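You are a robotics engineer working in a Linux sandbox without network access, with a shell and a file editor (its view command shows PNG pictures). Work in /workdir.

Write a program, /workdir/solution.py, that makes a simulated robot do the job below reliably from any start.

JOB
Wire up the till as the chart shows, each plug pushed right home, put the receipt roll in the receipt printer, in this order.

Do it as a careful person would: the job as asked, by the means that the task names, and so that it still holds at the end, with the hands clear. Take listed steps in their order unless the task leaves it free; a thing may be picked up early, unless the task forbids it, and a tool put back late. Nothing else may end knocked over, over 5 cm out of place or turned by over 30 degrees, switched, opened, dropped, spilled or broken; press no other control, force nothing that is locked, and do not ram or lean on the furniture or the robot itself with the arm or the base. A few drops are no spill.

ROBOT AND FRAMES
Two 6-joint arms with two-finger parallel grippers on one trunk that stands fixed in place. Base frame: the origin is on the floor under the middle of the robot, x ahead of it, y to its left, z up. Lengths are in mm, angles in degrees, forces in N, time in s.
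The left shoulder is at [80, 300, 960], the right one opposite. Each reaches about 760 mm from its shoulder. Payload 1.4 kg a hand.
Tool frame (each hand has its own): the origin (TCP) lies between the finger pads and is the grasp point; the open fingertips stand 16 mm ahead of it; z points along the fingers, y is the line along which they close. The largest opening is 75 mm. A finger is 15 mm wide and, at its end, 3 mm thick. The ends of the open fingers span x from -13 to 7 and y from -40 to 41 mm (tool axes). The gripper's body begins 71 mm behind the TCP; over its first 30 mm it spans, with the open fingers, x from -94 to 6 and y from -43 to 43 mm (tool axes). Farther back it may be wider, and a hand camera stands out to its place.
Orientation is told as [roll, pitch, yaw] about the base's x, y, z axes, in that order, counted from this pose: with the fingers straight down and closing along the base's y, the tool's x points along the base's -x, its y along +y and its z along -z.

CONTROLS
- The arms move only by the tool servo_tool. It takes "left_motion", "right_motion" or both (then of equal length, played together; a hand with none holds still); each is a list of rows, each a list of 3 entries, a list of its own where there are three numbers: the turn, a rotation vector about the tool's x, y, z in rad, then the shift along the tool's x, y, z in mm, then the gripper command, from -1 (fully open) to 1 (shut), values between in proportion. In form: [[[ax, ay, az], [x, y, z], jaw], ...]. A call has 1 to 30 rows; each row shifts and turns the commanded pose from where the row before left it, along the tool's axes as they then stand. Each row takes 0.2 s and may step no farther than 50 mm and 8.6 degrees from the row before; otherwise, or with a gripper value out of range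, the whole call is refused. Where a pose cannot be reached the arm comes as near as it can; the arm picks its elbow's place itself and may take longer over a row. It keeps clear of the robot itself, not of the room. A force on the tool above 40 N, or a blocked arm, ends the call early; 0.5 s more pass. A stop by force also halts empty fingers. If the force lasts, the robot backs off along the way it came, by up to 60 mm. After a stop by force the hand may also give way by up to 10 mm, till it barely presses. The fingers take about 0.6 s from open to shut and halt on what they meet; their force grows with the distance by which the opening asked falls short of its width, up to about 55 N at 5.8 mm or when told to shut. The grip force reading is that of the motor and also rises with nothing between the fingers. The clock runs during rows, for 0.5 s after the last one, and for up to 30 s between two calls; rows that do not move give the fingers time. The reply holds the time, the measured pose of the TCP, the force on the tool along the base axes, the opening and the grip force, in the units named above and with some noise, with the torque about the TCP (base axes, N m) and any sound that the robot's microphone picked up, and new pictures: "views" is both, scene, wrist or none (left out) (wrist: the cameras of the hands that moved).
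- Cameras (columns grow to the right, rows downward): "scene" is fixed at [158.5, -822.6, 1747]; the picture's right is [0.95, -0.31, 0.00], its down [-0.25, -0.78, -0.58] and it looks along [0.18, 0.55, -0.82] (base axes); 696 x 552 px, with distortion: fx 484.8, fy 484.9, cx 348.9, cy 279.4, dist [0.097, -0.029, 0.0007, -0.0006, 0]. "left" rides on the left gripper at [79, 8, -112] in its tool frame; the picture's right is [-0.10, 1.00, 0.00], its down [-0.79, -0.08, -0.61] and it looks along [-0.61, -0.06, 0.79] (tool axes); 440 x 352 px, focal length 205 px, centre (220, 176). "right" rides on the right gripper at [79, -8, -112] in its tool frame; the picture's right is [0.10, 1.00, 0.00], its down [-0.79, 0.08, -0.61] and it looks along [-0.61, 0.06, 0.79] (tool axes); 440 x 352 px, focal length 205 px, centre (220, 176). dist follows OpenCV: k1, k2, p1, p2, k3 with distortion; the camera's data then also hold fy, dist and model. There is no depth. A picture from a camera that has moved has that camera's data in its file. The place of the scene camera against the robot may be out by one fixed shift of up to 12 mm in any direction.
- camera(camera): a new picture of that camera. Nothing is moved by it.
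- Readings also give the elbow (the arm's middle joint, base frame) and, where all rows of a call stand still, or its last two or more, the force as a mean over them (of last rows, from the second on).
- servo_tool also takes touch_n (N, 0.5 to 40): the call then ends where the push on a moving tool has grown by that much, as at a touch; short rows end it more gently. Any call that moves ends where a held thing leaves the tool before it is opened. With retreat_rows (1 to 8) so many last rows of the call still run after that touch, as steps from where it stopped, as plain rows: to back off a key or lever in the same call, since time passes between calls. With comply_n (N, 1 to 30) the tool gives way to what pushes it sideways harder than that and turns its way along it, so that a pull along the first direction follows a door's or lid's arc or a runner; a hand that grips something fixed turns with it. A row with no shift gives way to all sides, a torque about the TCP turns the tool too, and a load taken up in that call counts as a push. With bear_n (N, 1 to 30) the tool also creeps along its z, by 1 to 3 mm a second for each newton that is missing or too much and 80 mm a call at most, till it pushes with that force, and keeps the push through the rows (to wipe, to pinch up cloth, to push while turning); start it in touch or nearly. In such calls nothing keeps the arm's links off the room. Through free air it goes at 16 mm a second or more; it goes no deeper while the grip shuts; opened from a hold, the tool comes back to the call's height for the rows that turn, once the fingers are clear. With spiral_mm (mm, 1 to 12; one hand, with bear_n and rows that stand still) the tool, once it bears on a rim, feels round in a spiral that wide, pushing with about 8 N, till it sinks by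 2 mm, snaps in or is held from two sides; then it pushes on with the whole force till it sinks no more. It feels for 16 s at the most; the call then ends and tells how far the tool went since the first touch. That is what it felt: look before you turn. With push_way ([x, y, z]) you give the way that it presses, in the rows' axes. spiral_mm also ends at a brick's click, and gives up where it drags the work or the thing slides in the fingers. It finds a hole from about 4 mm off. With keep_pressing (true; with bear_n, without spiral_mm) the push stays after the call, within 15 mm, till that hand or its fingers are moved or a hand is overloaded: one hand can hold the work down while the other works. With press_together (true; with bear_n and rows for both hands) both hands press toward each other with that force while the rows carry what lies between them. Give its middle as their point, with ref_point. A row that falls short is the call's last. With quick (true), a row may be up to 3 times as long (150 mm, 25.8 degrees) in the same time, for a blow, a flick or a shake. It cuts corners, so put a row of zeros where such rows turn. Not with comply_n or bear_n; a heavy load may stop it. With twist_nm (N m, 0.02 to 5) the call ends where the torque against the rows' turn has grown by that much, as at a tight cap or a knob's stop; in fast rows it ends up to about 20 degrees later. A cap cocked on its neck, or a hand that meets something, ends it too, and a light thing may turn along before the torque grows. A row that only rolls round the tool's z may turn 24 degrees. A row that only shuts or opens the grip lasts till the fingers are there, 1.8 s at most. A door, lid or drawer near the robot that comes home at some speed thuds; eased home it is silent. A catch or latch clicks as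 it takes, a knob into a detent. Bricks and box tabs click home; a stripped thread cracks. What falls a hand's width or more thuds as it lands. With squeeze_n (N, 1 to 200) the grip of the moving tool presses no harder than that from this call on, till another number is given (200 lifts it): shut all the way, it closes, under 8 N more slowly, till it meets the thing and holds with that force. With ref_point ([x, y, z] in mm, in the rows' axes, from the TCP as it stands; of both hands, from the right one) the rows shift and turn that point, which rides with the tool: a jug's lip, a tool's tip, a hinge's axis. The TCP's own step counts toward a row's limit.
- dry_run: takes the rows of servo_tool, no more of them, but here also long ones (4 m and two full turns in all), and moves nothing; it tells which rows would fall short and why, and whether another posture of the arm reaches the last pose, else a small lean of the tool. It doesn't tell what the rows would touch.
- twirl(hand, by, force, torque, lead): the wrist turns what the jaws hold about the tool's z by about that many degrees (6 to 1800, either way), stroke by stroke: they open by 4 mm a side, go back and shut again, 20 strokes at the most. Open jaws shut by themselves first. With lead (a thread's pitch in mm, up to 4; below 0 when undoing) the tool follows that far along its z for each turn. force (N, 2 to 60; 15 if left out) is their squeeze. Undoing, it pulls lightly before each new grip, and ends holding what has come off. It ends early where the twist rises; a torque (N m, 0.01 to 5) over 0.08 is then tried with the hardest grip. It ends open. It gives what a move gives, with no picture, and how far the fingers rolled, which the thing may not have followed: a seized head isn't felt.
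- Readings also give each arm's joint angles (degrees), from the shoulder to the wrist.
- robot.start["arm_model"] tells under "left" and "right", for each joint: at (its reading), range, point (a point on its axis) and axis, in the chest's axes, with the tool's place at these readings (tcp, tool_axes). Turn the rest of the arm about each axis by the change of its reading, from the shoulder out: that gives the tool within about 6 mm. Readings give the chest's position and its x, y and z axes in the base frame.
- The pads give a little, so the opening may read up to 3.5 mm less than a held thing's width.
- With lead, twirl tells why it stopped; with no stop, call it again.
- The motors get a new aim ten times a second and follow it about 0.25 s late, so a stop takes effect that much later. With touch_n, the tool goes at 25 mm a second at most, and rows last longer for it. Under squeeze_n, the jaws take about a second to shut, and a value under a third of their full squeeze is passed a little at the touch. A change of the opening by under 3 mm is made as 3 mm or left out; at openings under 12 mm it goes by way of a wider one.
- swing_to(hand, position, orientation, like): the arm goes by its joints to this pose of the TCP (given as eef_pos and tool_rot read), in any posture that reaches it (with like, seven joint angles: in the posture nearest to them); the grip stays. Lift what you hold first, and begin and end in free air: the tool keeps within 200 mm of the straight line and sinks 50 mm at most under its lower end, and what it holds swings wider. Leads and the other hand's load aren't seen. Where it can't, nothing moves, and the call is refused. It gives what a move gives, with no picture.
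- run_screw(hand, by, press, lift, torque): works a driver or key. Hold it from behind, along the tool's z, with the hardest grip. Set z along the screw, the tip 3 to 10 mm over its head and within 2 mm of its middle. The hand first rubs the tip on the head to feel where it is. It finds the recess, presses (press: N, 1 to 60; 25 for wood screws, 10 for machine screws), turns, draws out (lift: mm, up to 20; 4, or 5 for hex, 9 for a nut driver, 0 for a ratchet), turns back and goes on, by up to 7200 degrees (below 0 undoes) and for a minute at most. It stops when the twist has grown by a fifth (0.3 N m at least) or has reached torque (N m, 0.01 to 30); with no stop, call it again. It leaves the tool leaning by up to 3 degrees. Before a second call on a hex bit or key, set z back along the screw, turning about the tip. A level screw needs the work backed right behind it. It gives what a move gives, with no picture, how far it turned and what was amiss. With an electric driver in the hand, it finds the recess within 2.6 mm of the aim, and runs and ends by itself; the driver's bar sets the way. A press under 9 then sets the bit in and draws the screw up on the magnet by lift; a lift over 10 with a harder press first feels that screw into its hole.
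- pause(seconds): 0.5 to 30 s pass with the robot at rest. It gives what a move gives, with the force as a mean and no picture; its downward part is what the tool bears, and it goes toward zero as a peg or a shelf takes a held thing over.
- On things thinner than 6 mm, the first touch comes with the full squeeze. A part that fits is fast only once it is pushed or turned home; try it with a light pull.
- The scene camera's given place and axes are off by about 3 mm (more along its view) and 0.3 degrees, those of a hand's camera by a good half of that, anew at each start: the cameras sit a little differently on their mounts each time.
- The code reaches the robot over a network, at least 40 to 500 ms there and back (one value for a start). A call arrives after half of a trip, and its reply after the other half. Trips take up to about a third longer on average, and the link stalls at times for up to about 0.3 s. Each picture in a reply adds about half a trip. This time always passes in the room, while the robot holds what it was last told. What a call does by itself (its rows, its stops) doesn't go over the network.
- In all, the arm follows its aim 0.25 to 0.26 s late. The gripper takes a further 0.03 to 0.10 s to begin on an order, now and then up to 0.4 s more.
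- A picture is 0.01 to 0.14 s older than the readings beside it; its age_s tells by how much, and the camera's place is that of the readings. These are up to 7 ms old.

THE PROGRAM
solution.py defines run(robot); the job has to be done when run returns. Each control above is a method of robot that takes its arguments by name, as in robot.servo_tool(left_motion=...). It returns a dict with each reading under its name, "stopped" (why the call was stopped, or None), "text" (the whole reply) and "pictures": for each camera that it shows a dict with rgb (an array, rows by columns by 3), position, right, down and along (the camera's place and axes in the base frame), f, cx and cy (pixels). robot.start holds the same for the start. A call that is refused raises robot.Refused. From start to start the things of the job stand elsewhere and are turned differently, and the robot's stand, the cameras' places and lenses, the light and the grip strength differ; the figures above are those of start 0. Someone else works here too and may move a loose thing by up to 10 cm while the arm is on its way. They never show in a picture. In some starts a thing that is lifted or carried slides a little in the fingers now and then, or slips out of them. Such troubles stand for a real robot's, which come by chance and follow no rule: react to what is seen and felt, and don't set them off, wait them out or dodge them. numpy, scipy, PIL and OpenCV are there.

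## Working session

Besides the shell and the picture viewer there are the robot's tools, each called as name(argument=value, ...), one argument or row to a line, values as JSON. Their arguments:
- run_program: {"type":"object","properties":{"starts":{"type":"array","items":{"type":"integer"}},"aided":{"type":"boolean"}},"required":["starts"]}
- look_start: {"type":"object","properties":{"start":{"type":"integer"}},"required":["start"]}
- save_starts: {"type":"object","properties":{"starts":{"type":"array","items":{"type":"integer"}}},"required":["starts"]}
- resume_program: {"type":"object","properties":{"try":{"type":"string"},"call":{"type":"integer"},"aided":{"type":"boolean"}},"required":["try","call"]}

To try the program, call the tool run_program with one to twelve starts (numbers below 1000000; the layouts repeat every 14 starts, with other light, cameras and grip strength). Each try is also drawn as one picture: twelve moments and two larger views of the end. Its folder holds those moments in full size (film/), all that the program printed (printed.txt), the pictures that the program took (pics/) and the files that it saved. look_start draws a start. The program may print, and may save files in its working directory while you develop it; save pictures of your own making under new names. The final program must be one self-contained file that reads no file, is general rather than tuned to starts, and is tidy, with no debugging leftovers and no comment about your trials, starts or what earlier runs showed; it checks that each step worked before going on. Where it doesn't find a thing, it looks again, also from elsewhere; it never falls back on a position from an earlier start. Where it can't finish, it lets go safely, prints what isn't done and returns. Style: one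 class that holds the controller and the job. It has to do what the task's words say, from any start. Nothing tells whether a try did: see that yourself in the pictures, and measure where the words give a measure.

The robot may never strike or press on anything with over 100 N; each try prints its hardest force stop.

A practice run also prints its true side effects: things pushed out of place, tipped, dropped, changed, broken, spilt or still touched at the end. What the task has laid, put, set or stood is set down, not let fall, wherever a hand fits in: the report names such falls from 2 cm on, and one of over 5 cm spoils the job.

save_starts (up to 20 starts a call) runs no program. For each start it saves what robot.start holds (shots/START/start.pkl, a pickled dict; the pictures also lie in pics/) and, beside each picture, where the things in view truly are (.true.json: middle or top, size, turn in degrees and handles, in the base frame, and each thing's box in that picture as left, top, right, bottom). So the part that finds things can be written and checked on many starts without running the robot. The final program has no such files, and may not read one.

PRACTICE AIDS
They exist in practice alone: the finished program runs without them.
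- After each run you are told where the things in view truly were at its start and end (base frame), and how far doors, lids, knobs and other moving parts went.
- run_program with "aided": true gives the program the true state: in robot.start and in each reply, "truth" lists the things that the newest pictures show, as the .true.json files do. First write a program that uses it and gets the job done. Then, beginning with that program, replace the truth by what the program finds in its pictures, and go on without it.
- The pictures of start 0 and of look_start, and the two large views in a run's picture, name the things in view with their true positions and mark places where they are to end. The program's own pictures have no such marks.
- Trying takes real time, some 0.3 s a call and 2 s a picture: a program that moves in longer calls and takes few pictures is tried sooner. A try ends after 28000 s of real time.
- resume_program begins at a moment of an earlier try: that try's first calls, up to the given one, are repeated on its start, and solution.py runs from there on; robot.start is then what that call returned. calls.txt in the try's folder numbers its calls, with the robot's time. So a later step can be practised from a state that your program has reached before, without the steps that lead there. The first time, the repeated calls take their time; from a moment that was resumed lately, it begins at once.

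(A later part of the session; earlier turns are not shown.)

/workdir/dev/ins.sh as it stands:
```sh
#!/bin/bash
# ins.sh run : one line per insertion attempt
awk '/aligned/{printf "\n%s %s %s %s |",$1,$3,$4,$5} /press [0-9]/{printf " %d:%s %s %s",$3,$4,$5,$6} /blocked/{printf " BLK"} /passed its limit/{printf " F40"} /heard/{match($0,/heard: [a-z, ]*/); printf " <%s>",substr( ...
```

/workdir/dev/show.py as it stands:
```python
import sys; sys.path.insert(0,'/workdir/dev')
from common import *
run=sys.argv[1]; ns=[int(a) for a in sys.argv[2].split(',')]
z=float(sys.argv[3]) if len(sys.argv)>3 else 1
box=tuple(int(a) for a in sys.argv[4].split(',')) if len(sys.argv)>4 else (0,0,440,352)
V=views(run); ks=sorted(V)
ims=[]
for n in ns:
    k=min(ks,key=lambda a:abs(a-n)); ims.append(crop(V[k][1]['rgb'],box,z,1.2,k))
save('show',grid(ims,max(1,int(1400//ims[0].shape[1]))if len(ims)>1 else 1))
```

run_program(
  starts=[3,8,7],
  aided=true,
)

```text
start 3: the program crashed; ended at 2313 s after 734 calls; force stops 0; side effects: none; picture: runs/014_start3/film.png
truly, at the start (base frame, mm): white lead middle [395.0, 59.0, 743.0]; white plug middle [404.0, -112.0, 746.0], turned 177.0 degrees; white plug middle [395.0, 229.0, 747.0], turned -9.0 degrees; yellow lead middle [382.0, 196.0, 743.0]; yellow plug middle [390.0, 20.0, 748.0], turned -179.0 degrees; yellow plug middle [357.0, 371.0, 747.0], turned 10.0 degrees; red lead middle [443.0, -370.0, 743.0]; red plug middle [447.0, -195.0, 747.0], turned -1.0 degrees; red plug middle [439.0, -546.0, 747.0], turned 179.0 degrees; green lead middle [310.0, -366.0, 743.0]; green plug middle [325.0, -194.0, 745.0], turned -5.0 degrees; green plug middle [294.0, -539.0, 745.0], turned 175.0 degrees;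 blue lead middle [350.0, -282.0, 743.0]; blue plug middle [320.0, -110.0, 745.0], turned 5.0 degrees; blue plug middle [350.0, -455.0, 745.0], turned -175.0 degrees; receipt roll middle [450.0, 325.0, 769.0], turned 0.0 degrees
truly, at the end (base frame, mm): white lead middle [437.0, 141.0, 757.0]; white plug middle [479.0, 235.0, 770.0], turned -90.0 degrees; white plug middle [336.0, 36.0, 751.0], turned -68.0 degrees; yellow lead middle [402.0, 31.0, 784.0]; yellow plug middle [480.0, 130.0, 780.0], turned -89.0 degrees; yellow plug middle [480.0, -50.0, 843.0], turned -90.0 degrees; red lead middle [393.0, -105.0, 808.0]; red plug middle [480.0, -160.0, 780.0], turned -91.0 degrees; red plug middle [480.0, -101.0, 844.0], turned -88.0 degrees; green lead middle [397.0, -217.0, 788.0]; green plug middle [478.0, -305.0, 780.0], turned -90.0 degrees; green plug middle [478.0, -150.0, 843.0], turned -90.0 degrees; blue lead middle [358.0, -510.0, 754.0]; blue plug middle [479.0, -415.0, 780.0], turned -90.0 degrees; blue plug middle [344.0, -665.0, 745.0], turned -147.0 degrees; receipt roll middle [450.0, 325.0, 769.0], turned 0.0 degrees
Traceback (most recent call last):
  File "solution.py", line 1563, in run
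    try: (experiment if 'experiment' in globals() else TillJob.run)(j)
         ~~~~~~~~~~~~~~~~~~~~~~~~~~~~~~~~~~~~~~~~~~~~~~~~~~~~~~~~~~^^^
  File "solution.py", line 1503, in run
    self.park(arm)
    ~~~~~~~~~^^^^^
  File "solution.py", line 1013, in park
    self.travel(arm, pose, 170)
    ~~~~~~~~~~~^^^^^^^^^^^^^^^^
  File "solution.py", line 998, in travel
    raise Setback("there is no free way")
<run_path>.Setback: there is no free way

start 8: the program ran to its end; ended at 1272 s after 492 calls; force stops 1, the hardest at 40 N; side effects: none; picture: runs/014_start8/film.png
truly, at the start (base frame, mm): white lead middle [306.0, 188.0, 743.0]; white plug middle [312.0, 15.0, 746.0], turned -178.0 degrees; white plug middle [301.0, 362.0, 746.0], turned 2.0 degrees; yellow lead middle [376.0, 136.0, 743.0]; yellow plug middle [365.0, -39.0, 747.0], turned 176.0 degrees; yellow plug middle [388.0, 311.0, 747.0], turned -4.0 degrees; red lead middle [458.0, -291.0, 743.0]; red plug middle [450.0, -116.0, 747.0], turned 3.0 degrees; red plug middle [467.0, -466.0, 747.0], turned -177.0 degrees; green lead middle [309.0, -271.0, 743.0]; green plug middle [299.0, -97.0, 745.0], turned 3.0 degrees; green plug middle [319.0, -444.0, 745.0], turned -177.0 degrees; blue lead middle [372.0, -287.0, 743.0]; blue plug middle [360.0, -114.0, 745.0], turned 4.0 degrees; blue plug middle [383.0, -460.0, 745.0], turned -176.0 degrees; receipt roll middle [450.0, 325.0, 769.0], turned 0.0 degrees
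truly, at the end (base frame, mm): white lead middle [418.0, 113.0, 799.0]; white plug middle [479.0, 235.0, 770.0], turned -90.0 degrees; white plug middle [479.0, 0.0, 843.0], turned -90.0 degrees; yellow lead middle [399.0, 27.0, 800.0]; yellow plug middle [480.0, 130.0, 780.0], turned -89.0 degrees; yellow plug middle [481.0, -50.0, 843.0], turned -90.0 degrees; red lead middle [388.0, -125.0, 793.0]; red plug middle [480.0, -160.0, 780.0], turned -90.0 degrees; red plug middle [480.0, -100.0, 843.0], turned -90.0 degrees; green lead middle [398.0, -216.0, 786.0]; green plug middle [479.0, -305.0, 780.0], turned -90.0 degrees; green plug middle [479.0, -150.0, 843.0], turned -90.0 degrees; blue lead middle [414.0, -298.0, 788.0]; blue plug middle [478.0, -415.0, 780.0], turned -90.0 degrees; blue plug middle [479.0, -200.0, 843.0], turned -90.0 degrees; receipt roll middle [558.0, 129.0, 804.0], turned 0.0 degrees

start 7: the program ran to its end; ended at 1335 s after 477 calls; force stops 0; side effects: receipt roll is still touched; picture: runs/014_start7/film.png
truly, at the start (base frame, mm): white lead middle [333.0, 107.0, 743.0]; white plug middle [322.0, -65.0, 746.0], turned -180.0 degrees; white plug middle [382.0, 268.0, 746.0], turned -26.0 degrees; yellow lead middle [372.0, 9.0, 743.0]; yellow plug middle [368.0, -165.0, 747.0], turned -180.0 degrees; yellow plug middle [397.0, 180.0, 747.0], turned -15.0 degrees; red lead middle [444.0, -424.0, 743.0]; red plug middle [428.0, -249.0, 747.0], turned 6.0 degrees; red plug middle [462.0, -598.0, 747.0], turned -174.0 degrees; green lead middle [303.0, -464.0, 743.0]; green plug middle [288.0, -291.0, 745.0], turned 5.0 degrees; green plug middle [318.0, -637.0, 745.0], turned -175.0 degrees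; blue lead middle [330.0, -391.0, 743.0]; blue plug middle [301.0, -220.0, 745.0], turned 10.0 degrees; blue plug middle [358.0, -562.0, 745.0], turned -170.0 degrees; receipt roll middle [450.0, 225.0, 769.0], turned 0.0 degrees
truly, at the end (base frame, mm): white lead middle [416.0, 15.0, 801.0]; white plug middle [479.0, 135.0, 770.0], turned -90.0 degrees; white plug middle [479.0, -100.0, 843.0], turned -90.0 degrees; yellow lead middle [371.0, -55.0, 763.0]; yellow plug middle [480.0, 30.0, 780.0], turned -89.0 degrees; yellow plug middle [431.0, -136.0, 750.0], turned 86.0 degrees; red lead middle [387.0, -220.0, 796.0]; red plug middle [480.0, -260.0, 780.0], turned -91.0 degrees; red plug middle [480.0, -200.0, 844.0], turned -90.0 degrees; green lead middle [399.0, -314.0, 786.0]; green plug middle [478.0, -405.0, 780.0], turned -91.0 degrees; green plug middle [479.0, -250.0, 843.0], turned -90.0 degrees; blue lead middle [354.0, -525.0, 755.0]; blue plug middle [478.0, -515.0, 780.0], turned -90.0 degrees; blue plug middle [393.0, -585.0, 749.0], turned -80.0 degrees; receipt roll middle [268.0, 318.0, 925.0], turned 179.0 degrees
```

```bash
cd /workdir && cat > dev/brief.sh <<'EOF'
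#!/bin/bash
# brief.sh run : one line per step
grep -v -E '^ *[0-9]+   (look|table|press|aligned)' /workdir/runs/$1/dbg.txt | grep -v "!! \['heard: snap[^]]*'\]$" | sed -E 's/ +/ /g' | awk '/WORK|END/{printf "\n"} {printf "%s |", $0}' | sed -E 's/\| ?[0-9]+ (aligned|HOME|MISSED|out|picked)/| \1/g; s/prior \[[^]]*\]//g; s/(HOME|MISSED|out) (till|cash|receipt|power|card) ?[A-Za-z]*/\1/g; s/(HOME|MISSED|out) scanner/\1/g; s/WORK //' | cut -c1-${2:-330}; echo
EOF
for r in 014_start8 014_start7 014_start3; do echo == $r; dev/brief.sh $r 420; done
```

```text
== 014_start8

 21 receipt printer : l yellow (-128 -30 8 / -95) (t43 l0 k0 r22 s-3 u0) | picked w 15.20  | MISSED | MISSED | MISSED | 76 !! ['stopped in row 10 (left hand): the arm was blocked; the commanded pose is now the measured one'] | MISSED | MISSED | out -1.00 0.89 | HOME | 112 SHIFT (-112 -600 6 / -86) 0 |
 112 cash drawer : r blue (-112 -462 6 / -86) (t20 l0 k0 r22 s0 u0) | picked w 16.00  |
 128 cash drawer : r red (-45 -115 7 / 92) (t48.5 l-9 k-12 r22 s-7 u0) | picked w 15.00  | out -1.02 0.91 | HOME |
 154 till PRINTER : l yellow (-109 350 6 / 43) (t43 l0 k0 r22 s-3 u0) | picked w 15.20  | MISSED | MISSED | out -0.75 0.94 | HOME |
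 218 power supply : l white (-182 16 6 / -81) (t43 l0 k0 r22 s-3 u0) | picked w 12.00  | out -0.55 0.98 | HOME |
 241 till POWER : l white (-214 421 6 / 75) (t43 l0 k0 r22 s-3 u0) | 250 !! ['stopped in row 1 (left hand): the force on the tool passed its limit at 40 N (the readings are from after the stop); the commanded pose is now the measured one'] | 250 SETBACK till POWER : the fingers missed a white plug [27.6, 28.8] |
 254 till POWER : l white (-214 420 6 / 76) (t43 l0 k0 r22 s-3 u0) | picked w 12.00  | out 1.32 0.98 | HOME |
 283 till DRAWER : r red (-62 -409 8 / -52) (t43 l0 k0 r22 s-3 u0) | picked w 15.20  | out -1.25 0.94 | HOME |
 308 scanner : r blue (-117 -253 5 / 93) (t43 l0 k0 r22 s-7 u0) | picked w 16.00  | MISSED | out -0.66 0.93 | HOME |
 344 card reader : r green (-194 -95 5 / 92) (t43 l0 k0 r22 s-3 u0) | picked w 15.80  | out -0.60 1.00 | HOME |
 368 till CARDS : r green (-177 -494 6 / -60) (t43 l0 k0 r22 s-3 u4.5) | picked w 16.00  | out -0.66 1.00 | HOME |
 394 till SCANNER : r blue (-106 -630 6 / -65) (t43 l0 k0 r22 s-3 u0) | picked w 16.00  | MISSED | MISSED | MISSED | out -0.69 1.00 | HOME | out -0.99 1.00 | out -1.01 0.97 | out 0.04 0.97 | out -0.94 0.97 | out -1.17 0.97 | out -0.61 1.00 | out 0.83 0.97 | out -0.30 1.00 | out -0.60 1.00 | out 0.29 0.93 | 489 !! ["left hand out of reach, approached as far as the arm can: row 1 (row 1: the arm can't take that pose fr
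 492 END 1271.70 real 714 cpu 49 {'blue': 1, 'till POWER': 1} |

== 014_start7

 23 receipt printer : l yellow (-126 -61 6 / -89) (t43 l0 k0 r22 s-3 u0) | picked w 14.90  | out 0.09 0.94 | HOME | 54 SHIFT (-135 -600 6 / -80) 0 |
 54 cash drawer : r blue (-135 -464 6 / -80) (t20 l0 k0 r22 s0 u0) | picked w 16.00  |
 69 cash drawer : r red (-67 -149 7 / 96) (t48.5 l0 k-12 r22 s-7 u0) | picked w 15.10  | out 0.88 0.96 | HOME |
 96 till PRINTER : l yellow (-110 339 7 / 37) (t43 l0 k0 r22 s-7 u4.5) | picked w 14.80  | 116 SETBACK till PRINTER : a pose is out of reach [14.8, 29.0] |
 126 till PRINTER : r yellow (-68 -28 12 / -1) (t43 l0 k0 r22 s-3 u0) | 133 SETBACK till PRINTER : the fingers missed a yellow plug [28.6, 13.1] | 135 SETBACK till PRINTER : a yellow plug lies out of reach [28.6, 27.2] | 135 SETBACK till PRINTER : a yellow plug lies out of reach [28.6, 27.2] | 135 SETBACK till PRINTER : a yellow plug lies out of reach [28.6, 27.2] | 135 SETBACK till PRINTER : a yellow plug lies out o
 135 power supply : l white (-173 36 6 / -89) (t43 l0 k0 r12 s-7 u0) | picked w 11.90  | out -0.06 0.98 | HOME |
 161 till POWER : l white (-113 411 6 / 29) (t43 l0 k0 r22 s-3 u0) | picked w 11.90  | out -0.12 0.87 | HOME |
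 186 till DRAWER : r red (-79 -411 7 / -56) (t43 l0 k0 r22 s-3 u0) | picked w 14.90  | 205 !! ['stopped in row 10 (right hand): the arm was blocked; the commanded pose is now the measured one'] | 206 !! ['stopped in row 9 (right hand): the arm was blocked; the commanded pose is now the measured one'] | 207 !! ['stopped in row 9 (right hand): the arm was blocked; the commanded pose is now the measured one'] | MISSED |
 240 scanner : r blue (-168 -255 5 / 95) (t20 l0 k180 r22 s0 u0) | picked w 15.80  |
 253 scanner : r blue (-141 -250 6 / 72) (t43 l0 k0 r22 s-7 u0) | picked w 15.70  | out -0.37 0.98 | HOME |
 277 card reader : r green (-206 -191 5 / 94) (t43 l0 k-12 r22 s-3 u0) | picked w 16.00  | MISSED | out -1.25 1.00 | HOME |
 312 till CARDS : r green (-180 -532 5 / -77) (t43 l0 k0 r22 s-3 u0) | picked w 16.00  | out -0.68 1.00 | HOME |
 336 till SCANNER : r blue (-88 -461 6 / 20) (t43 l0 k0 r22 s-3 u0) | 343 SETBACK till SCANNER : the fingers missed a blue plug [25.9, 18.7] |
 347 till SCANNER : r blue (-93 -462 7 / 22) (t43 l0 k0 r22 s-3 u0) | 354 SETBACK till SCANNER : the fingers missed a blue plug [25.9, 18.7] |
 358 till SCANNER : r blue (-93 -465 7 / 21) (t43 l0 k-12 r22 s-3 u0) | 365 SETBACK till SCANNER : the fingers missed a blue plug [25.9, 18.7] |
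 369 till SCANNER : r blue (-100 -475 7 / 16) (t43 l0 k0 r22 s1 u0) | 377 SETBACK till SCANNER : the fingers missed a blue plug [25.9, 18.7] |
 381 till SCANNER : r blue (-100 -474 8 / 17) (t48.5 l0 k0 r22 s-3 u0) | 388 SETBACK till SCANNER : the fingers missed a blue plug [25.9, 18.7] |
 392 till SCANNER : r blue (-99 -477 7 / 15) (t48.5 l0 k0 r22 s-3 u0) | 399 SETBACK till SCANNER : the fingers missed a blue plug [25.9, 18.7] |
 403 till SCANNER : r blue (-100 -479 7 / 13) (t43 l-9 k0 r22 s-3 u0) | 410 SETBACK till SCANNER : the fingers missed a blue plug [25.9, 18.4] |
 414 till SCANNER : r blue (-99 -480 7 / 13) (t43 l0 k0 r22 s1 u0) | 422 SETBACK till SCANNER : the fingers missed a blue plug [25.9, 18.7] |
 426 till SCANNER : r blue (-100 -481 7 / 13) (t43 l0 k0 r12 s-3 u0) | 433 SETBACK till SCANNER : the fingers missed a blue plug [25.9, 18.7] |
 437 till SCANNER : r blue (-99 -482 7 / 12) (t43 l0 k0 r22 s-3 u0) | 444 SETBACK till SCANNER : the fingers missed a blue plug [25.9, 18.7] | out -0.93 1.00 | out 1.11 0.97 | out -0.60 1.00 | out 1.13 1.00 | out -0.57 0.98 | out -0.66 0.97 | out -0.83 1.00 | out 0.93 1.00 | 476 SETBACK roll : there is no free way [57.1, 49.7] |
 477 END 1334.80 real 671 cpu 76 {'blue': 1, 'till PRINTER': 11.0, 'scanner': 0.5, 'till SCANNER': 10, 'roll': 1} |

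== 014_start3

 23 power supply : l white (-91 -112 6 / -93) (t43 l0 k0 r22 s-3 u0) | picked w 12.20  | out -0.73 1.00 | HOME |
 50 receipt printer : l yellow (-102 24 6 / -93) (t43 l0 k0 r22 s-3 u0) | picked w 15.00  | MISSED | out -0.02 0.87 | HOME | 89 SHIFT (-145 -600 6 / -85) 0 |
 89 cash drawer : r blue (-145 -456 6 / -85) (t20 l0 k0 r22 s0 u0) | picked w 16.00  | 105 SHIFT (-195 -600 6 / -96) 0 |
 105 cash drawer : r green (-201 -540 5 / -96) (t20 l0 k0 r22 s0 u0) | picked w 16.00  |
 120 cash drawer : r red (-45 -192 6 / 87) (t48.5 l-9 k0 r22 s-7 u4.5) | picked w 14.60  | 141 !! ['stopped in row 10 (right hand): the arm was blocked; the commanded pose is now the measured one'] | 142 !! ['stopped in row 10 (right hand): the arm was blocked; the commanded pose is now the measured one'] | MISSED | 163 !! ['stopped in row 10 (right hand): the arm was blocked; the commanded pose is now the measured o
 236 till PRINTER : l yellow (-173 397 7 / 95) (t43 l0 k0 r22 s-3 u0) | picked w 15.00  | out -0.97 0.94 | HOME | 263 SHIFT (-164 38 6 / 119) 0 |
 263 till POWER : l white (-164 38 6 / 179) (t20 l0 k180 r22 s0 u0) | 265 SETBACK till POWER : a white plug is not where it was [35.1, 3.4] | 267 SHIFT (-161 40 6 / -136) 0 |
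 267 till POWER : l white (-161 40 7 / -166) (t20 l0 k180 r22 s0 u0) | 269 SETBACK till POWER : a white plug is not where it was [35.1, 3.4] | 271 SHIFT (-161 40 6 / -136) 0 |
 271 till POWER : l white (-161 40 7 / -166) (t20 l0 k180 r12 s0 u0) | 278 SETBACK till POWER : the fingers missed a white plug [17.1, 3.4] | 282 SHIFT (-158 38 6 / -135) 0 |
 282 till POWER : l white (-158 38 7 / -165) (t35 l0 k180 r22 s0 u0) | 284 SETBACK till POWER : a white plug is not where it was [35.1, 3.4] | 286 SHIFT (-158 38 6 / -135) 0 |
 286 till POWER : l white (-158 38 7 / -165) (t0 l0 k180 r22 s0 u0) | 293 SETBACK till POWER : the fingers missed a white plug [17.1, 3.4] | 297 SHIFT (-157 35 6 / -134) 0 |
 297 till POWER : l white (-157 35 7 / -164) (t20 l-10 k180 r22 s0 u0) | 299 SETBACK till POWER : a white plug is not where it was [35.1, 3.4] | 301 SHIFT (-156 35 6 / -133) 0 |
 301 till POWER : l white (-156 35 7 / -163) (t35 l0 k180 r22 s0 u4.5) | 303 SETBACK till POWER : a white plug is not where it was [35.3, 3.4] |
 310 till DRAWER : r red (-105 -419 7 / -65) (t43 l0 k0 r12 s-3 u0) | picked w 15.00  | MISSED | 344 !! ['stopped in row 10 (right hand): the arm was blocked; the commanded pose is now the measured one'] | 345 !! ['stopped in row 10 (right hand): the arm was blocked; the commanded pose is now the measured one'] | MISSED | 366 !! ['stopped in row 10 (right hand): the arm was blocked; the commanded pose is now the meas
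 426 till DRAWER : r red (-65 -106 6 / 23) (t48.5 l0 k0 r22 s-3 u0) | picked w 15.20  | MISSED | MISSED | MISSED | MISSED | MISSED | 514 !! ['stopped in row 10 (right hand): the arm was blocked; the commanded pose is now the measured one'] | MISSED | 516 SETBACK till DRAWER : a red plug did not go into the till DRAWER socket [35.3, 15.0] |
 522 till DRAWER : r red (-69 -114 6 / 19) (t43 l0 k0 r22 s-3 u0) | picked w 15.00  | MISSED | MISSED | MISSED | MISSED | MISSED | 622 !! ['stopped in row 10 (right hand): the arm was blocked; the commanded pose is now the measured one'] | MISSED | 624 SETBACK till DRAWER : a red plug did not go into the till DRAWER socket [35.3, 15.0] |
 630 till DRAWER : r red (-68 -114 7 / 14) (t35 l0 k0 r22 s-3 u0) | picked w 15.20  | 653 !! ["right hand out of reach, approached as far as the arm can: row 1 (row 1: the arm can't take that pose from this posture; short by 0.0 mm and 3.0 degrees)"] | out -0.66 1.00 | HOME |
 657 scanner : r blue (-125 -248 6 / 79) (t48.5 l0 k0 r22 s-3 u0) | picked w 16.00  | out -0.50 0.96 | HOME |
 683 card reader : r green (-170 -248 5 / 90) (t43 l0 k0 r22 s-3 u0) | picked w 15.80  | 703 !! ["right hand out of reach, approached as far as the arm can: row 1 (row 1: the arm can't take that pose from this posture; short by 0.0 mm and 3.0 degrees)"] | out -0.96 1.00 | HOME |
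 707 till CARDS : r green (-194 -557 5 / -99) (t43 l0 k0 r12 s-3 u0) | picked w 16.00  | 730 !! ["right hand out of reach, approached as far as the arm can: row 1 (row 1: the arm can't take that pose from this posture; short by 0.0 mm and 3.0 degrees)"] | out -0.84 1.00 | HOME | 733 !! ['right hand out of reach, approached as far as the arm can: row 19 (row 19: joint 4 at its end (1 is at the shoulder); short by 16.0
 734 till SCANNER : r blue (-152 -668 7 / -57) (t43 l0 k0 r22 s-3 u0) | 734 SETBACK till SCANNER : there is no free way [35.3, 3.4] |
 734 till SCANNER : r blue (-152 -668 7 / -57) (t43 l0 k0 r22 s-3 u0) | 734 SETBACK till SCANNER : there is no free way [35.3, 3.4] |
 734 till SCANNER : r blue (-152 -668 7 / -57) (t43 l0 k0 r12 s-3 u0) | 734 SETBACK till SCANNER : there is no free way [35.3, 3.4] |
 734 till SCANNER : r blue (-152 -668 7 / -57) (t43 l0 k0 r22 s1 u0) | 734 SETBACK till SCANNER : there is no free way [35.3, 3.4] |
 734 till SCANNER : r blue (-152 -668 7 / -57) (t43 l0 k0 r22 s-3 u0) | 734 SETBACK till SCANNER : there is no free way [35.3, 3.4] |
 734 till SCANNER : r blue (-152 -668 7 / -57) (t43 l0 k0 r22 s-3 u0) | 734 SETBACK till SCANNER : there is no free way [35.3, 3.4] |
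 734 till SCANNER : r blue (-152 -668 7 / -57) (t43 l0 k0 r22 s-3 u0) | 734 SETBACK till SCANNER : there is no free way [35.3, 3.4] |
 734 till SCANNER : r blue (-152 -668 7 / -57) (t43 l0 k0 r22 s-3 u0) | 734 SETBACK till SCANNER : there is no free way [35.3, 3.4] |
 734 till SCANNER : r blue (-152 -668 7 / -57) (t43 l0 k0 r22 s-3 u0) | 734 SETBACK till SCANNER : there is no free way [35.3, 3.4] |
 734 till SCANNER : r blue (-152 -668 7 / -57) (t43 l0 k0 r22 s1 u0) | 734 SETBACK till SCANNER : there is no free way [35.3, 3.4] | 734 SETBACK check : there is no free way [35.3, 3.4] | 734 SETBACK roll : there is no free way [35.3, 3.4] | 734 Traceback (most recent call last): | File "solution.py", line 1563, in run | try: (experiment if 'experiment' in globals() else TillJob.run)(j) | ~~~~~~~~~~~~~~~~~~~~~~~~~~~~
 734 END 2312.20 real 1451 cpu 193 {'blue': 1, 'green': 1, 'till POWER': 10.5, 'till DRAWER': 3, 'till SCANNER': 10, 'check': 1, 'roll': 1} |
```

View /workdir/runs/014_start8/film.png

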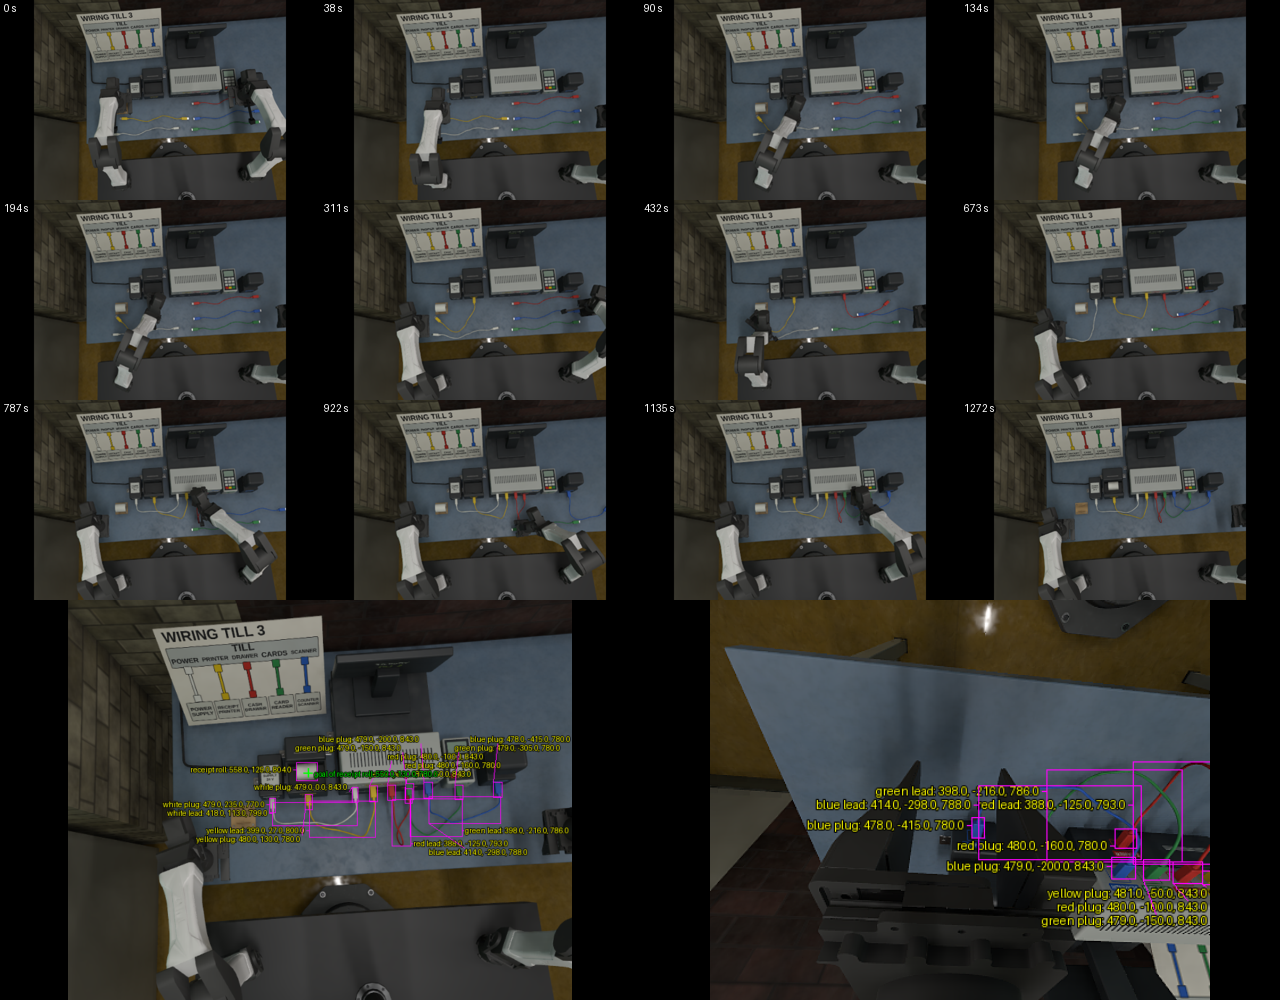

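```bash
cd /workdir && for r in 014_start8 014_start7 014_start3; do echo == $r; dev/ins.sh $r 200; done
```

```text
== 014_start8

36 [-1.7 0.2 -0.6] | 9:[-1.9 0.0 -0.5] 16:[-1.4 0.2 -0.4] 22:[-1.0 0.2 0.1] MISSED receipt printer
46 [-1.3 0.3 -0.6] | 9:[-1.4 0.2 -0.6] 16:[-1.0 0.3 -0.2] 22:[-0.9 0.4 -0.1] MISSED receipt printer
59 [-2.4 1.8 -6.4] | 9:[-2.7 1.3 -6.4] MISSED receipt printer
70 [-1.2 0.1 0.1] | 9:[-1.3 -0.3 0.2] 16:[-0.6 0.1 0.7] 22:[5.0 0.3 2.1] 26:[5.7 0.7 2.1] 29:[5.9 0.5 2.2] BLK 31:[6.4 0.8 3.1] MISSED receipt printer
87 [-1.8 -0.2 -1.0] | 9:[-1.9 -0.5 -1.2] 16:[-1.9 -0.8 -0.9] 22:[-1.6 -0.6 -0.7] MISSED receipt printer
100 [-1.1 1.3 -0.0] | 9:[-1.2 1.3 -0.2] 16:[-0.6 1.2 0.4] 22:[5.6 0.6 1.9] <snap> 26:[10.6 1.0 1.6] HOME receipt printer
145 [0.7 -0.0 0.8] | 9:[5.5 0.1 1.7] 16:[6.5 0.2 1.4] <snap> 22:[11.8 -0.4 1.2] HOME cash drawer
177 [1.6 1.2 2.5] | 9:[3.2 0.8 2.4] 16:[4.8 0.9 2.2] 22:[5.3 1.1 2.3] 26:[6.1 1.0 2.1] 29:[6.5 1.2 2.2] 31:[6.6 0.9 2.4] MISSED till PRINTER
197 [-0.6 -2.7 0.9] | 9:[-0.9 -3.0 0.7] 16:[-0.9 -3.1 0.3] 22:[-0.8 -2.9 0.3] MISSED till PRINTER
210 [0.8 1.4 -0.4] | 9:[5.9 1.0 1.3] 16:[8.1 1.4 0.9] <snap> 22:[11.9 1.3 1.2] HOME till PRINTER
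233 [3.9 -1.1 0.2] | 9:[5.5 -1.1 0.1] 16:[6.7 -1.0 0.1] <snap> 22:[11.4 -0.8 0.1] HOME power supply F40
274 [2.9 0.9 0.5] | 9:[4.4 0.9 0.7] 16:[6.2 0.8 0.5] <snap> 22:[9.6 0.4 0.5] HOME till POWER
299 [0.1 -0.3 -0.0] | 9:[5.7 -0.1 2.3] 16:[6.8 -0.2 2.1] 22:[7.7 0.2 2.0] <snap> 26:[12.0 -0.2 1.9] HOME till DRAWER
324 [-0.3 -1.1 -1.4] | 9:[-0.5 -1.1 -1.5] 16:[-0.4 -0.7 -2.0] 22:[-0.3 -0.6 -2.1] MISSED scanner 
336 [0.1 0.1 0.2] | 9:[-0.1 -0.2 -0.1] 16:[3.9 -0.6 2.2] <snap> 22:[8.3 -0.4 2.0] HOME scanner 
360 [2.1 -0.6 1.0] | 9:[3.2 0.0 0.9] 16:[4.7 -0.1 1.1] <snap> 22:[9.5 -0.6 1.2] HOME card reader
387 [-1.8 -0.9 1.3] | 9:[-0.9 -0.6 1.3] <snap> 16:[4.4 -0.6 1.1] HOME till CARDS
411 [-1.4 0.7 -0.7] | 9:[-1.6 0.7 -0.8] 16:[-1.7 0.9 -0.5] 22:[-1.4 0.9 -0.6] MISSED till SCANNER
424 [-1.8 0.7 -6.3] | 9:[-2.0 0.8 -6.1] MISSED till SCANNER
433 [-1.7 1.4 -1.3] | 9:[-1.8 1.3 -1.5] 16:[-1.7 1.4 -1.6] 22:[-1.7 1.4 -1.4] MISSED till SCANNER
442 [0.2 -1.5 1.6] | 9:[0.4 -1.1 1.5] 16:[2.4 -0.8 1.4] <snap> 22:[7.0 -1.3 1.7] HOME till SCANNER

== 014_start7

41 [3.5 0.2 0.9] | 9:[7.2 0.4 0.8] 16:[8.2 0.4 0.7] 22:[9.3 0.5 0.5] 26:[9.8 0.5 0.6] <snap> 29:[13.3 0.2 0.6] HOME receipt printer
86 [1.5 -0.3 -0.2] | 9:[1.3 -0.4 -0.3] 16:[6.6 0.5 1.6] 22:[8.3 0.2 1.3] <snap> 26:[11.7 0.3 1.4] HOME cash drawer
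114 [-1.1 0.6 0.7] | 9:[0.5 0.9 2.0] 16:[5.5 0.6 2.1]
153 [4.1 -0.5 0.3] | 9:[5.2 -0.5 0.3] 16:[7.2 -0.4 0.1] <snap> 22:[11.7 -0.2 0.2] HOME power supply
177 [1.9 -0.5 -0.7] | 9:[4.4 0.6 1.0] 16:[5.9 0.6 0.8] <snap> 22:[10.1 0.7 0.7] HOME till POWER
201 [0.9 0.0 0.7] | 9:[5.3 -0.0 2.3] 16:[6.8 0.1 2.2] 22:[7.4 -0.3 2.2] BLK 26:[8.4 -0.6 3.5] BLK 29:[8.2 -0.5 3.1] BLK 31:[8.4 -0.6 3.3] MISSED till DRAWER
220 [-0.9 -1.3 -5.1] | 9:[-1.1 -1.0 -4.9] MISSED till DRAWER
230 [-0.2 0.7 -0.3] | 9:[-0.2 0.7 -0.2] 16:[1.0 0.4 0.6] 22:[7.7 -0.0 2.1] BLK 26:[8.4 -0.5 3.1] BLK <snap> 29:[12.8 -0.5 3.3] HOME till DRAWER
269 [1.7 0.2 0.8] | 9:[2.9 0.4 0.6] 16:[4.5 0.6 0.6] <snap> 22:[9.3 0.8 0.4] HOME scanner 
293 [1.5 0.6 -0.0] | 9:[1.3 0.6 -0.4] 16:[1.4 0.6 -0.6] 22:[1.4 0.7 -0.7] MISSED card reader
303 [3.1 0.7 0.9] | 9:[5.1 0.5 0.5] 16:[6.4 0.9 0.5] 22:[6.8 0.8 0.6] <snap> 26:[10.4 0.7 0.4] HOME card reader
328 [2.9 0.5 0.4] | 9:[3.9 0.1 0.4] 16:[6.1 0.3 0.7] <snap> 22:[10.7 -0.4 0.4] HOME till CARDS

== 014_start3

42 [2.9 0.9 0.6] | 9:[4.7 0.9 0.4] 16:[5.9 0.7 0.8] <snap> 22:[10.3 0.6 0.5] HOME power supply
65 [-1.9 0.4 -0.4] | 9:[-2.0 0.4 -0.4] 16:[-1.6 0.6 -0.3] 22:[-0.9 0.3 0.2] MISSED receipt printer
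76 [0.2 1.0 0.4] | 9:[0.1 0.8 0.4] 16:[5.1 0.7 2.1] 22:[6.3 0.8 2.1] 26:[6.7 1.0 1.7] BLK <snap> 29:[11.8 1.2 3.3] HOME receipt printer
136 [0.8 -0.6 0.1] | 9:[1.1 -0.2 0.2] 16:[2.7 -0.9 1.4] 22:[2.8 -0.7 1.2] 26:[5.9 -0.6 1.3] BLK 29:[9.1 -0.8 2.8] BLK 31:[9.9 -1.1 3.4] MISSED cash drawer
157 [0.6 -0.1 -0.7] | 9:[0.6 0.2 -0.7] 16:[1.3 0.2 -0.1] 22:[7.0 -0.4 3.7] 26:[7.4 -0.4 3.3] 29:[7.6 -0.5 3.1] BLK 31:[7.6 -0.2 4.0] MISSED cash drawer
176 [0.7 0.6 -0.2] | 9:[0.7 0.7 -0.3] 16:[1.2 0.6 0.1] 22:[2.2 0.3 0.6] MISSED cash drawer
191 [0.5 -1.6 -1.3] | 9:[0.3 -1.4 -1.5] 16:[0.4 -1.5 -1.4] 22:[0.4 -1.3 -1.5] MISSED cash drawer
205 [2.0 -1.0 0.6] | 9:[2.0 -0.8 0.4] 16:[6.9 -0.2 2.6] 22:[7.6 -0.7 2.1] 26:[7.7 -0.2 2.1] BLK 29:[8.8 -0.7 3.5] BLK 31:[9.0 -0.7 3.4] MISSED cash drawer
223 [3.2 0.0 1.4] | 9:[6.6 0.1 1.3] 16:[8.4 -0.0 1.6] <snap> 22:[12.8 -0.2 1.7] HOME cash drawer
254 [4.1 0.9 0.7] | 9:[8.1 1.0 0.7] 16:[10.6 1.4 0.8] 22:[13.0 1.3 0.8] <snap> 26:[14.7 1.1 0.8] HOME till PRINTER
328 [-1.2 -2.5 -3.2] | 9:[-1.5 -2.3 -3.3] 16:[-1.5 -2.3 -3.1] 22:[-1.5 -2.3 -3.1] MISSED till DRAWER
339 [-0.7 0.3 -0.9] | 9:[-0.4 0.8 -0.4] 16:[5.5 0.1 2.2] 22:[6.7 -0.2 2.0] 26:[7.2 -0.3 1.7] BLK 29:[8.0 -0.0 2.8] BLK 31:[8.3 -0.1 3.0] MISSED till DRAWER
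361 [-0.5 0.3 0.3] | 9:[-0.2 0.1 0.5] 16:[6.2 -0.1 2.9] 22:[6.6 -0.3 2.9] 26:[6.6 -0.2 2.6] BLK 29:[7.2 -0.3 3.6] BLK 31:[7.4 -0.4 3.6] MISSED till DRAWER
378 [-0.4 -1.7 -0.1] | 9:[-0.6 -1.3 -0.1] 16:[5.6 -0.6 2.7] 22:[5.9 -0.3 3.0] 26:[6.3 -0.4 2.9] BLK 29:[7.7 -0.5 4.2] BLK 31:[7.3 -0.6 3.9] MISSED till DRAWER
398 [-0.2 -1.4 -0.5] | 9:[-0.3 -1.3 -0.4] 16:[0.4 -0.8 0.3] 22:[5.3 -0.7 2.0] 26:[5.8 -0.7 2.0] BLK 29:[7.2 -1.1 3.3] BLK 31:[7.0 -0.9 3.1] MISSED till DRAWER
416 [-0.4 0.4 0.0] | 9:[-0.6 0.6 0.1] 16:[-0.0 -0.0 0.5] 22:[0.9 0.0 1.1] MISSED till DRAWER
445 [1.3 -0.5 -1.3] | 9:[1.2 -0.4 -1.5] 16:[1.2 -0.4 -2.4] 22:[1.3 -0.5 -2.7] MISSED till DRAWER
459 [2.0 1.4 -1.3] | 9:[1.9 1.5 -1.7] 16:[2.0 1.2 -2.1] 22:[1.8 1.4 -2.5] MISSED till DRAWER
472 [-0.1 0.7 -1.8] | 9:[-0.1 0.8 -2.1] 16:[0.0 0.7 -2.3] 22:[-0.3 1.0 -2.8] MISSED till DRAWER
483 [0.5 -2.3 0.9] | 9:[0.3 -2.0 0.7] 16:[0.3 -1.9 0.4] 22:[0.4 -1.9 0.3] MISSED till DRAWER
496 [0.3 -1.9 -1.9] | 9:[0.1 -1.8 -2.0] 16:[0.1 -1.8 -2.3] 22:[0.1 -1.6 -2.3] MISSED till DRAWER
508 [4.6 0.5 1.0] | 9:[4.7 0.5 0.7] 16:[4.7 0.8 0.8] 22:[4.8 0.6 0.5] 26:[4.8 0.7 0.3] 29:[4.7 0.6 -0.1] BLK 31:[5.5 0.4 0.9] MISSED till DRAWER
543 [6.3 -0.6 3.7] | 9:[10.0 -0.6 3.3] 16:[10.5 -0.7 2.9] 22:[10.8 -0.7 3.0] 26:[11.2 -0.7 3.0] 29:[11.3 -0.5 2.9] 31:[11.8 -0.7 2.7] MISSED till DRAWER
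559 [4.7 1.0 -0.0] | 9:[4.7 0.8 -0.7] 16:[4.6 1.0 -0.9] 22:[4.7 0.8 -1.8] 26:[4.7 0.8 -2.3] 29:[4.4 1.3 -3.0] 31:[4.3 1.4 -3.5] MISSED till DRAWER
572 [5.6 2.3 -0.6] | 9:[5.6 2.3 -1.3] 16:[5.7 2.2 -1.4] 22:[5.5 2.6 -2.0] 26:[5.5 2.5 -2.8] 29:[5.3 2.7 -3.2] 31:[5.6 2.5 -3.5] MISSED till DRAWER
587 [8.7 -1.1 1.5] | 9:[8.7 -1.1 -0.4] 16:[8.6 -1.2 -1.5] 22:[8.8 -1.3 -3.9] 26:[8.8 -1.4 -4.3] MISSED till DRAWER
604 [8.7 -3.5 -2.7] | 9:[8.6 -3.1 -5.0] MISSED till DRAWER
616 [8.7 1.2 0.8] | 9:[9.1 2.0 -1.8] 16:[9.1 1.9 -1.9] 22:[8.9 2.0 -2.4] 26:[8.8 2.1 -2.7] 29:[8.8 1.9 -3.4] BLK 31:[9.3 1.7 -2.7] MISSED till DRAWER
647 [1.9 -0.3 -1.0] | 9:[3.6 -0.6 -0.9] 16:[5.9 -0.4 -0.8] 22:[7.7 -0.8 -1.2] 26:[9.7 -0.4 -1.0] <snap> 29:[12.7 -0.2 -1.0] HOME till DRAWER
675 [1.8 -0.3 0.9] | 9:[4.1 -0.5 0.8] 16:[4.6 -0.3 0.7] <snap> 22:[8.7 -0.2 0.8] HOME scanner 
699 [1.4 0.7 -0.4] | 9:[3.2 0.7 1.2] 16:[5.1 0.3 1.1] <snap> 22:[9.6 0.6 0.9] HOME card reader
726 [2.4 -0.3 -1.3] | 9:[2.6 -0.2 -1.2] 16:[6.5 -0.6 0.8] <snap> 22:[10.8 -0.2 0.6] HOME till CARDS
```

```bash
cd /workdir && tail -22 runs/014_start8/dbg.txt | cut -c1-330; python dev/show.py 014_start8 476,479,483,485,488,491 1
```

```text
 460   look r marks 7 [-73.4 -99.3 188.6 0.1 -25.1 -0.2] corr [-0.7 0.2 -0.6]
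 460   out till DRAWER -1.17 0.97
 462   look r marks 8 [-72.2 -148.5 187.1 -0.2 -25.0 -0.2] corr [-0.8 0.9 -0.3]
 462   out till CARDS -0.61 1.00
 464   look r marks 7 [-73.3 -160.5 125.3 0.2 -25.2 0.0] corr [0.1 0.8 0.7]
 464   out cash drawer 0.83 0.97
 466   look r marks 8 [-73.0 -200.2 185.4 0.1 -25.0 -0.7] corr [-0.4 -0.4 -0.2]
 466   out till SCANNER -0.30 1.00
 468   look r marks 7 [-76.1 -303.4 125.5 0.3 -25.0 -0.5] corr [0.0 0.3 0.7]
 468   out card reader -0.60 1.00
 470   look r marks 4 [-78.1 -414.4 125.5 0.1 -25.1 -0.5] corr [-0.1 -0.7 0.1]
 470   out scanner 0.29 0.93
 473   look l marks 2 [-107.4 321.5 165.5 -0.2 -0.8 0.1] corr [0.4 -0.3 0.1]
 473   table roll (-44 324 30 / -1)
 475   look l marks 0 [-85.7 322.3 113.8 -0.5 -21.8 -1.0] corr [-0.0 -0.0 -0.1]
 478   look l marks 1 [-46.1 324.4 81.0 -0.3 -22.4 0.6] corr [0.6 -0.3 0.7]
 482   look l marks 2 [51.3 127.8 128.4 -0.1 -22.2 -0.2] corr [-0.5 -0.1 0.4] held 0.00 [6.0 -0.1 -10.2 -0.0 -25.0 -0.0]
 485   look l marks 1 [52.3 129.3 119.9 0.0 -21.4 -0.0] corr [-0.3 0.5 -0.2] held 0.00 [6.0 -0.1 -10.3 -0.0 -25.0 -0.0]
 488   look l marks 1 [61.8 129.6 75.7 -0.5 -24.6 0.5] corr [1.3 1.4 1.8] held 0.00 [6.0 -0.1 -10.2 -0.0 -25.0 -0.0]
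 489 !! ["left hand out of reach, approached as far as the arm can: row 1 (row 1: the arm can't take that pose from this posture; short by 0.0 mm and 4.0 degrees)"]
 491   look l marks 2 [40.9 129.2 117.0 -0.8 -26.2 0.3] corr [-0.5 0.0 -2.0]
 492 END 1271.70 real 714 cpu 49 {'blue': 1, 'till POWER': 1}
```

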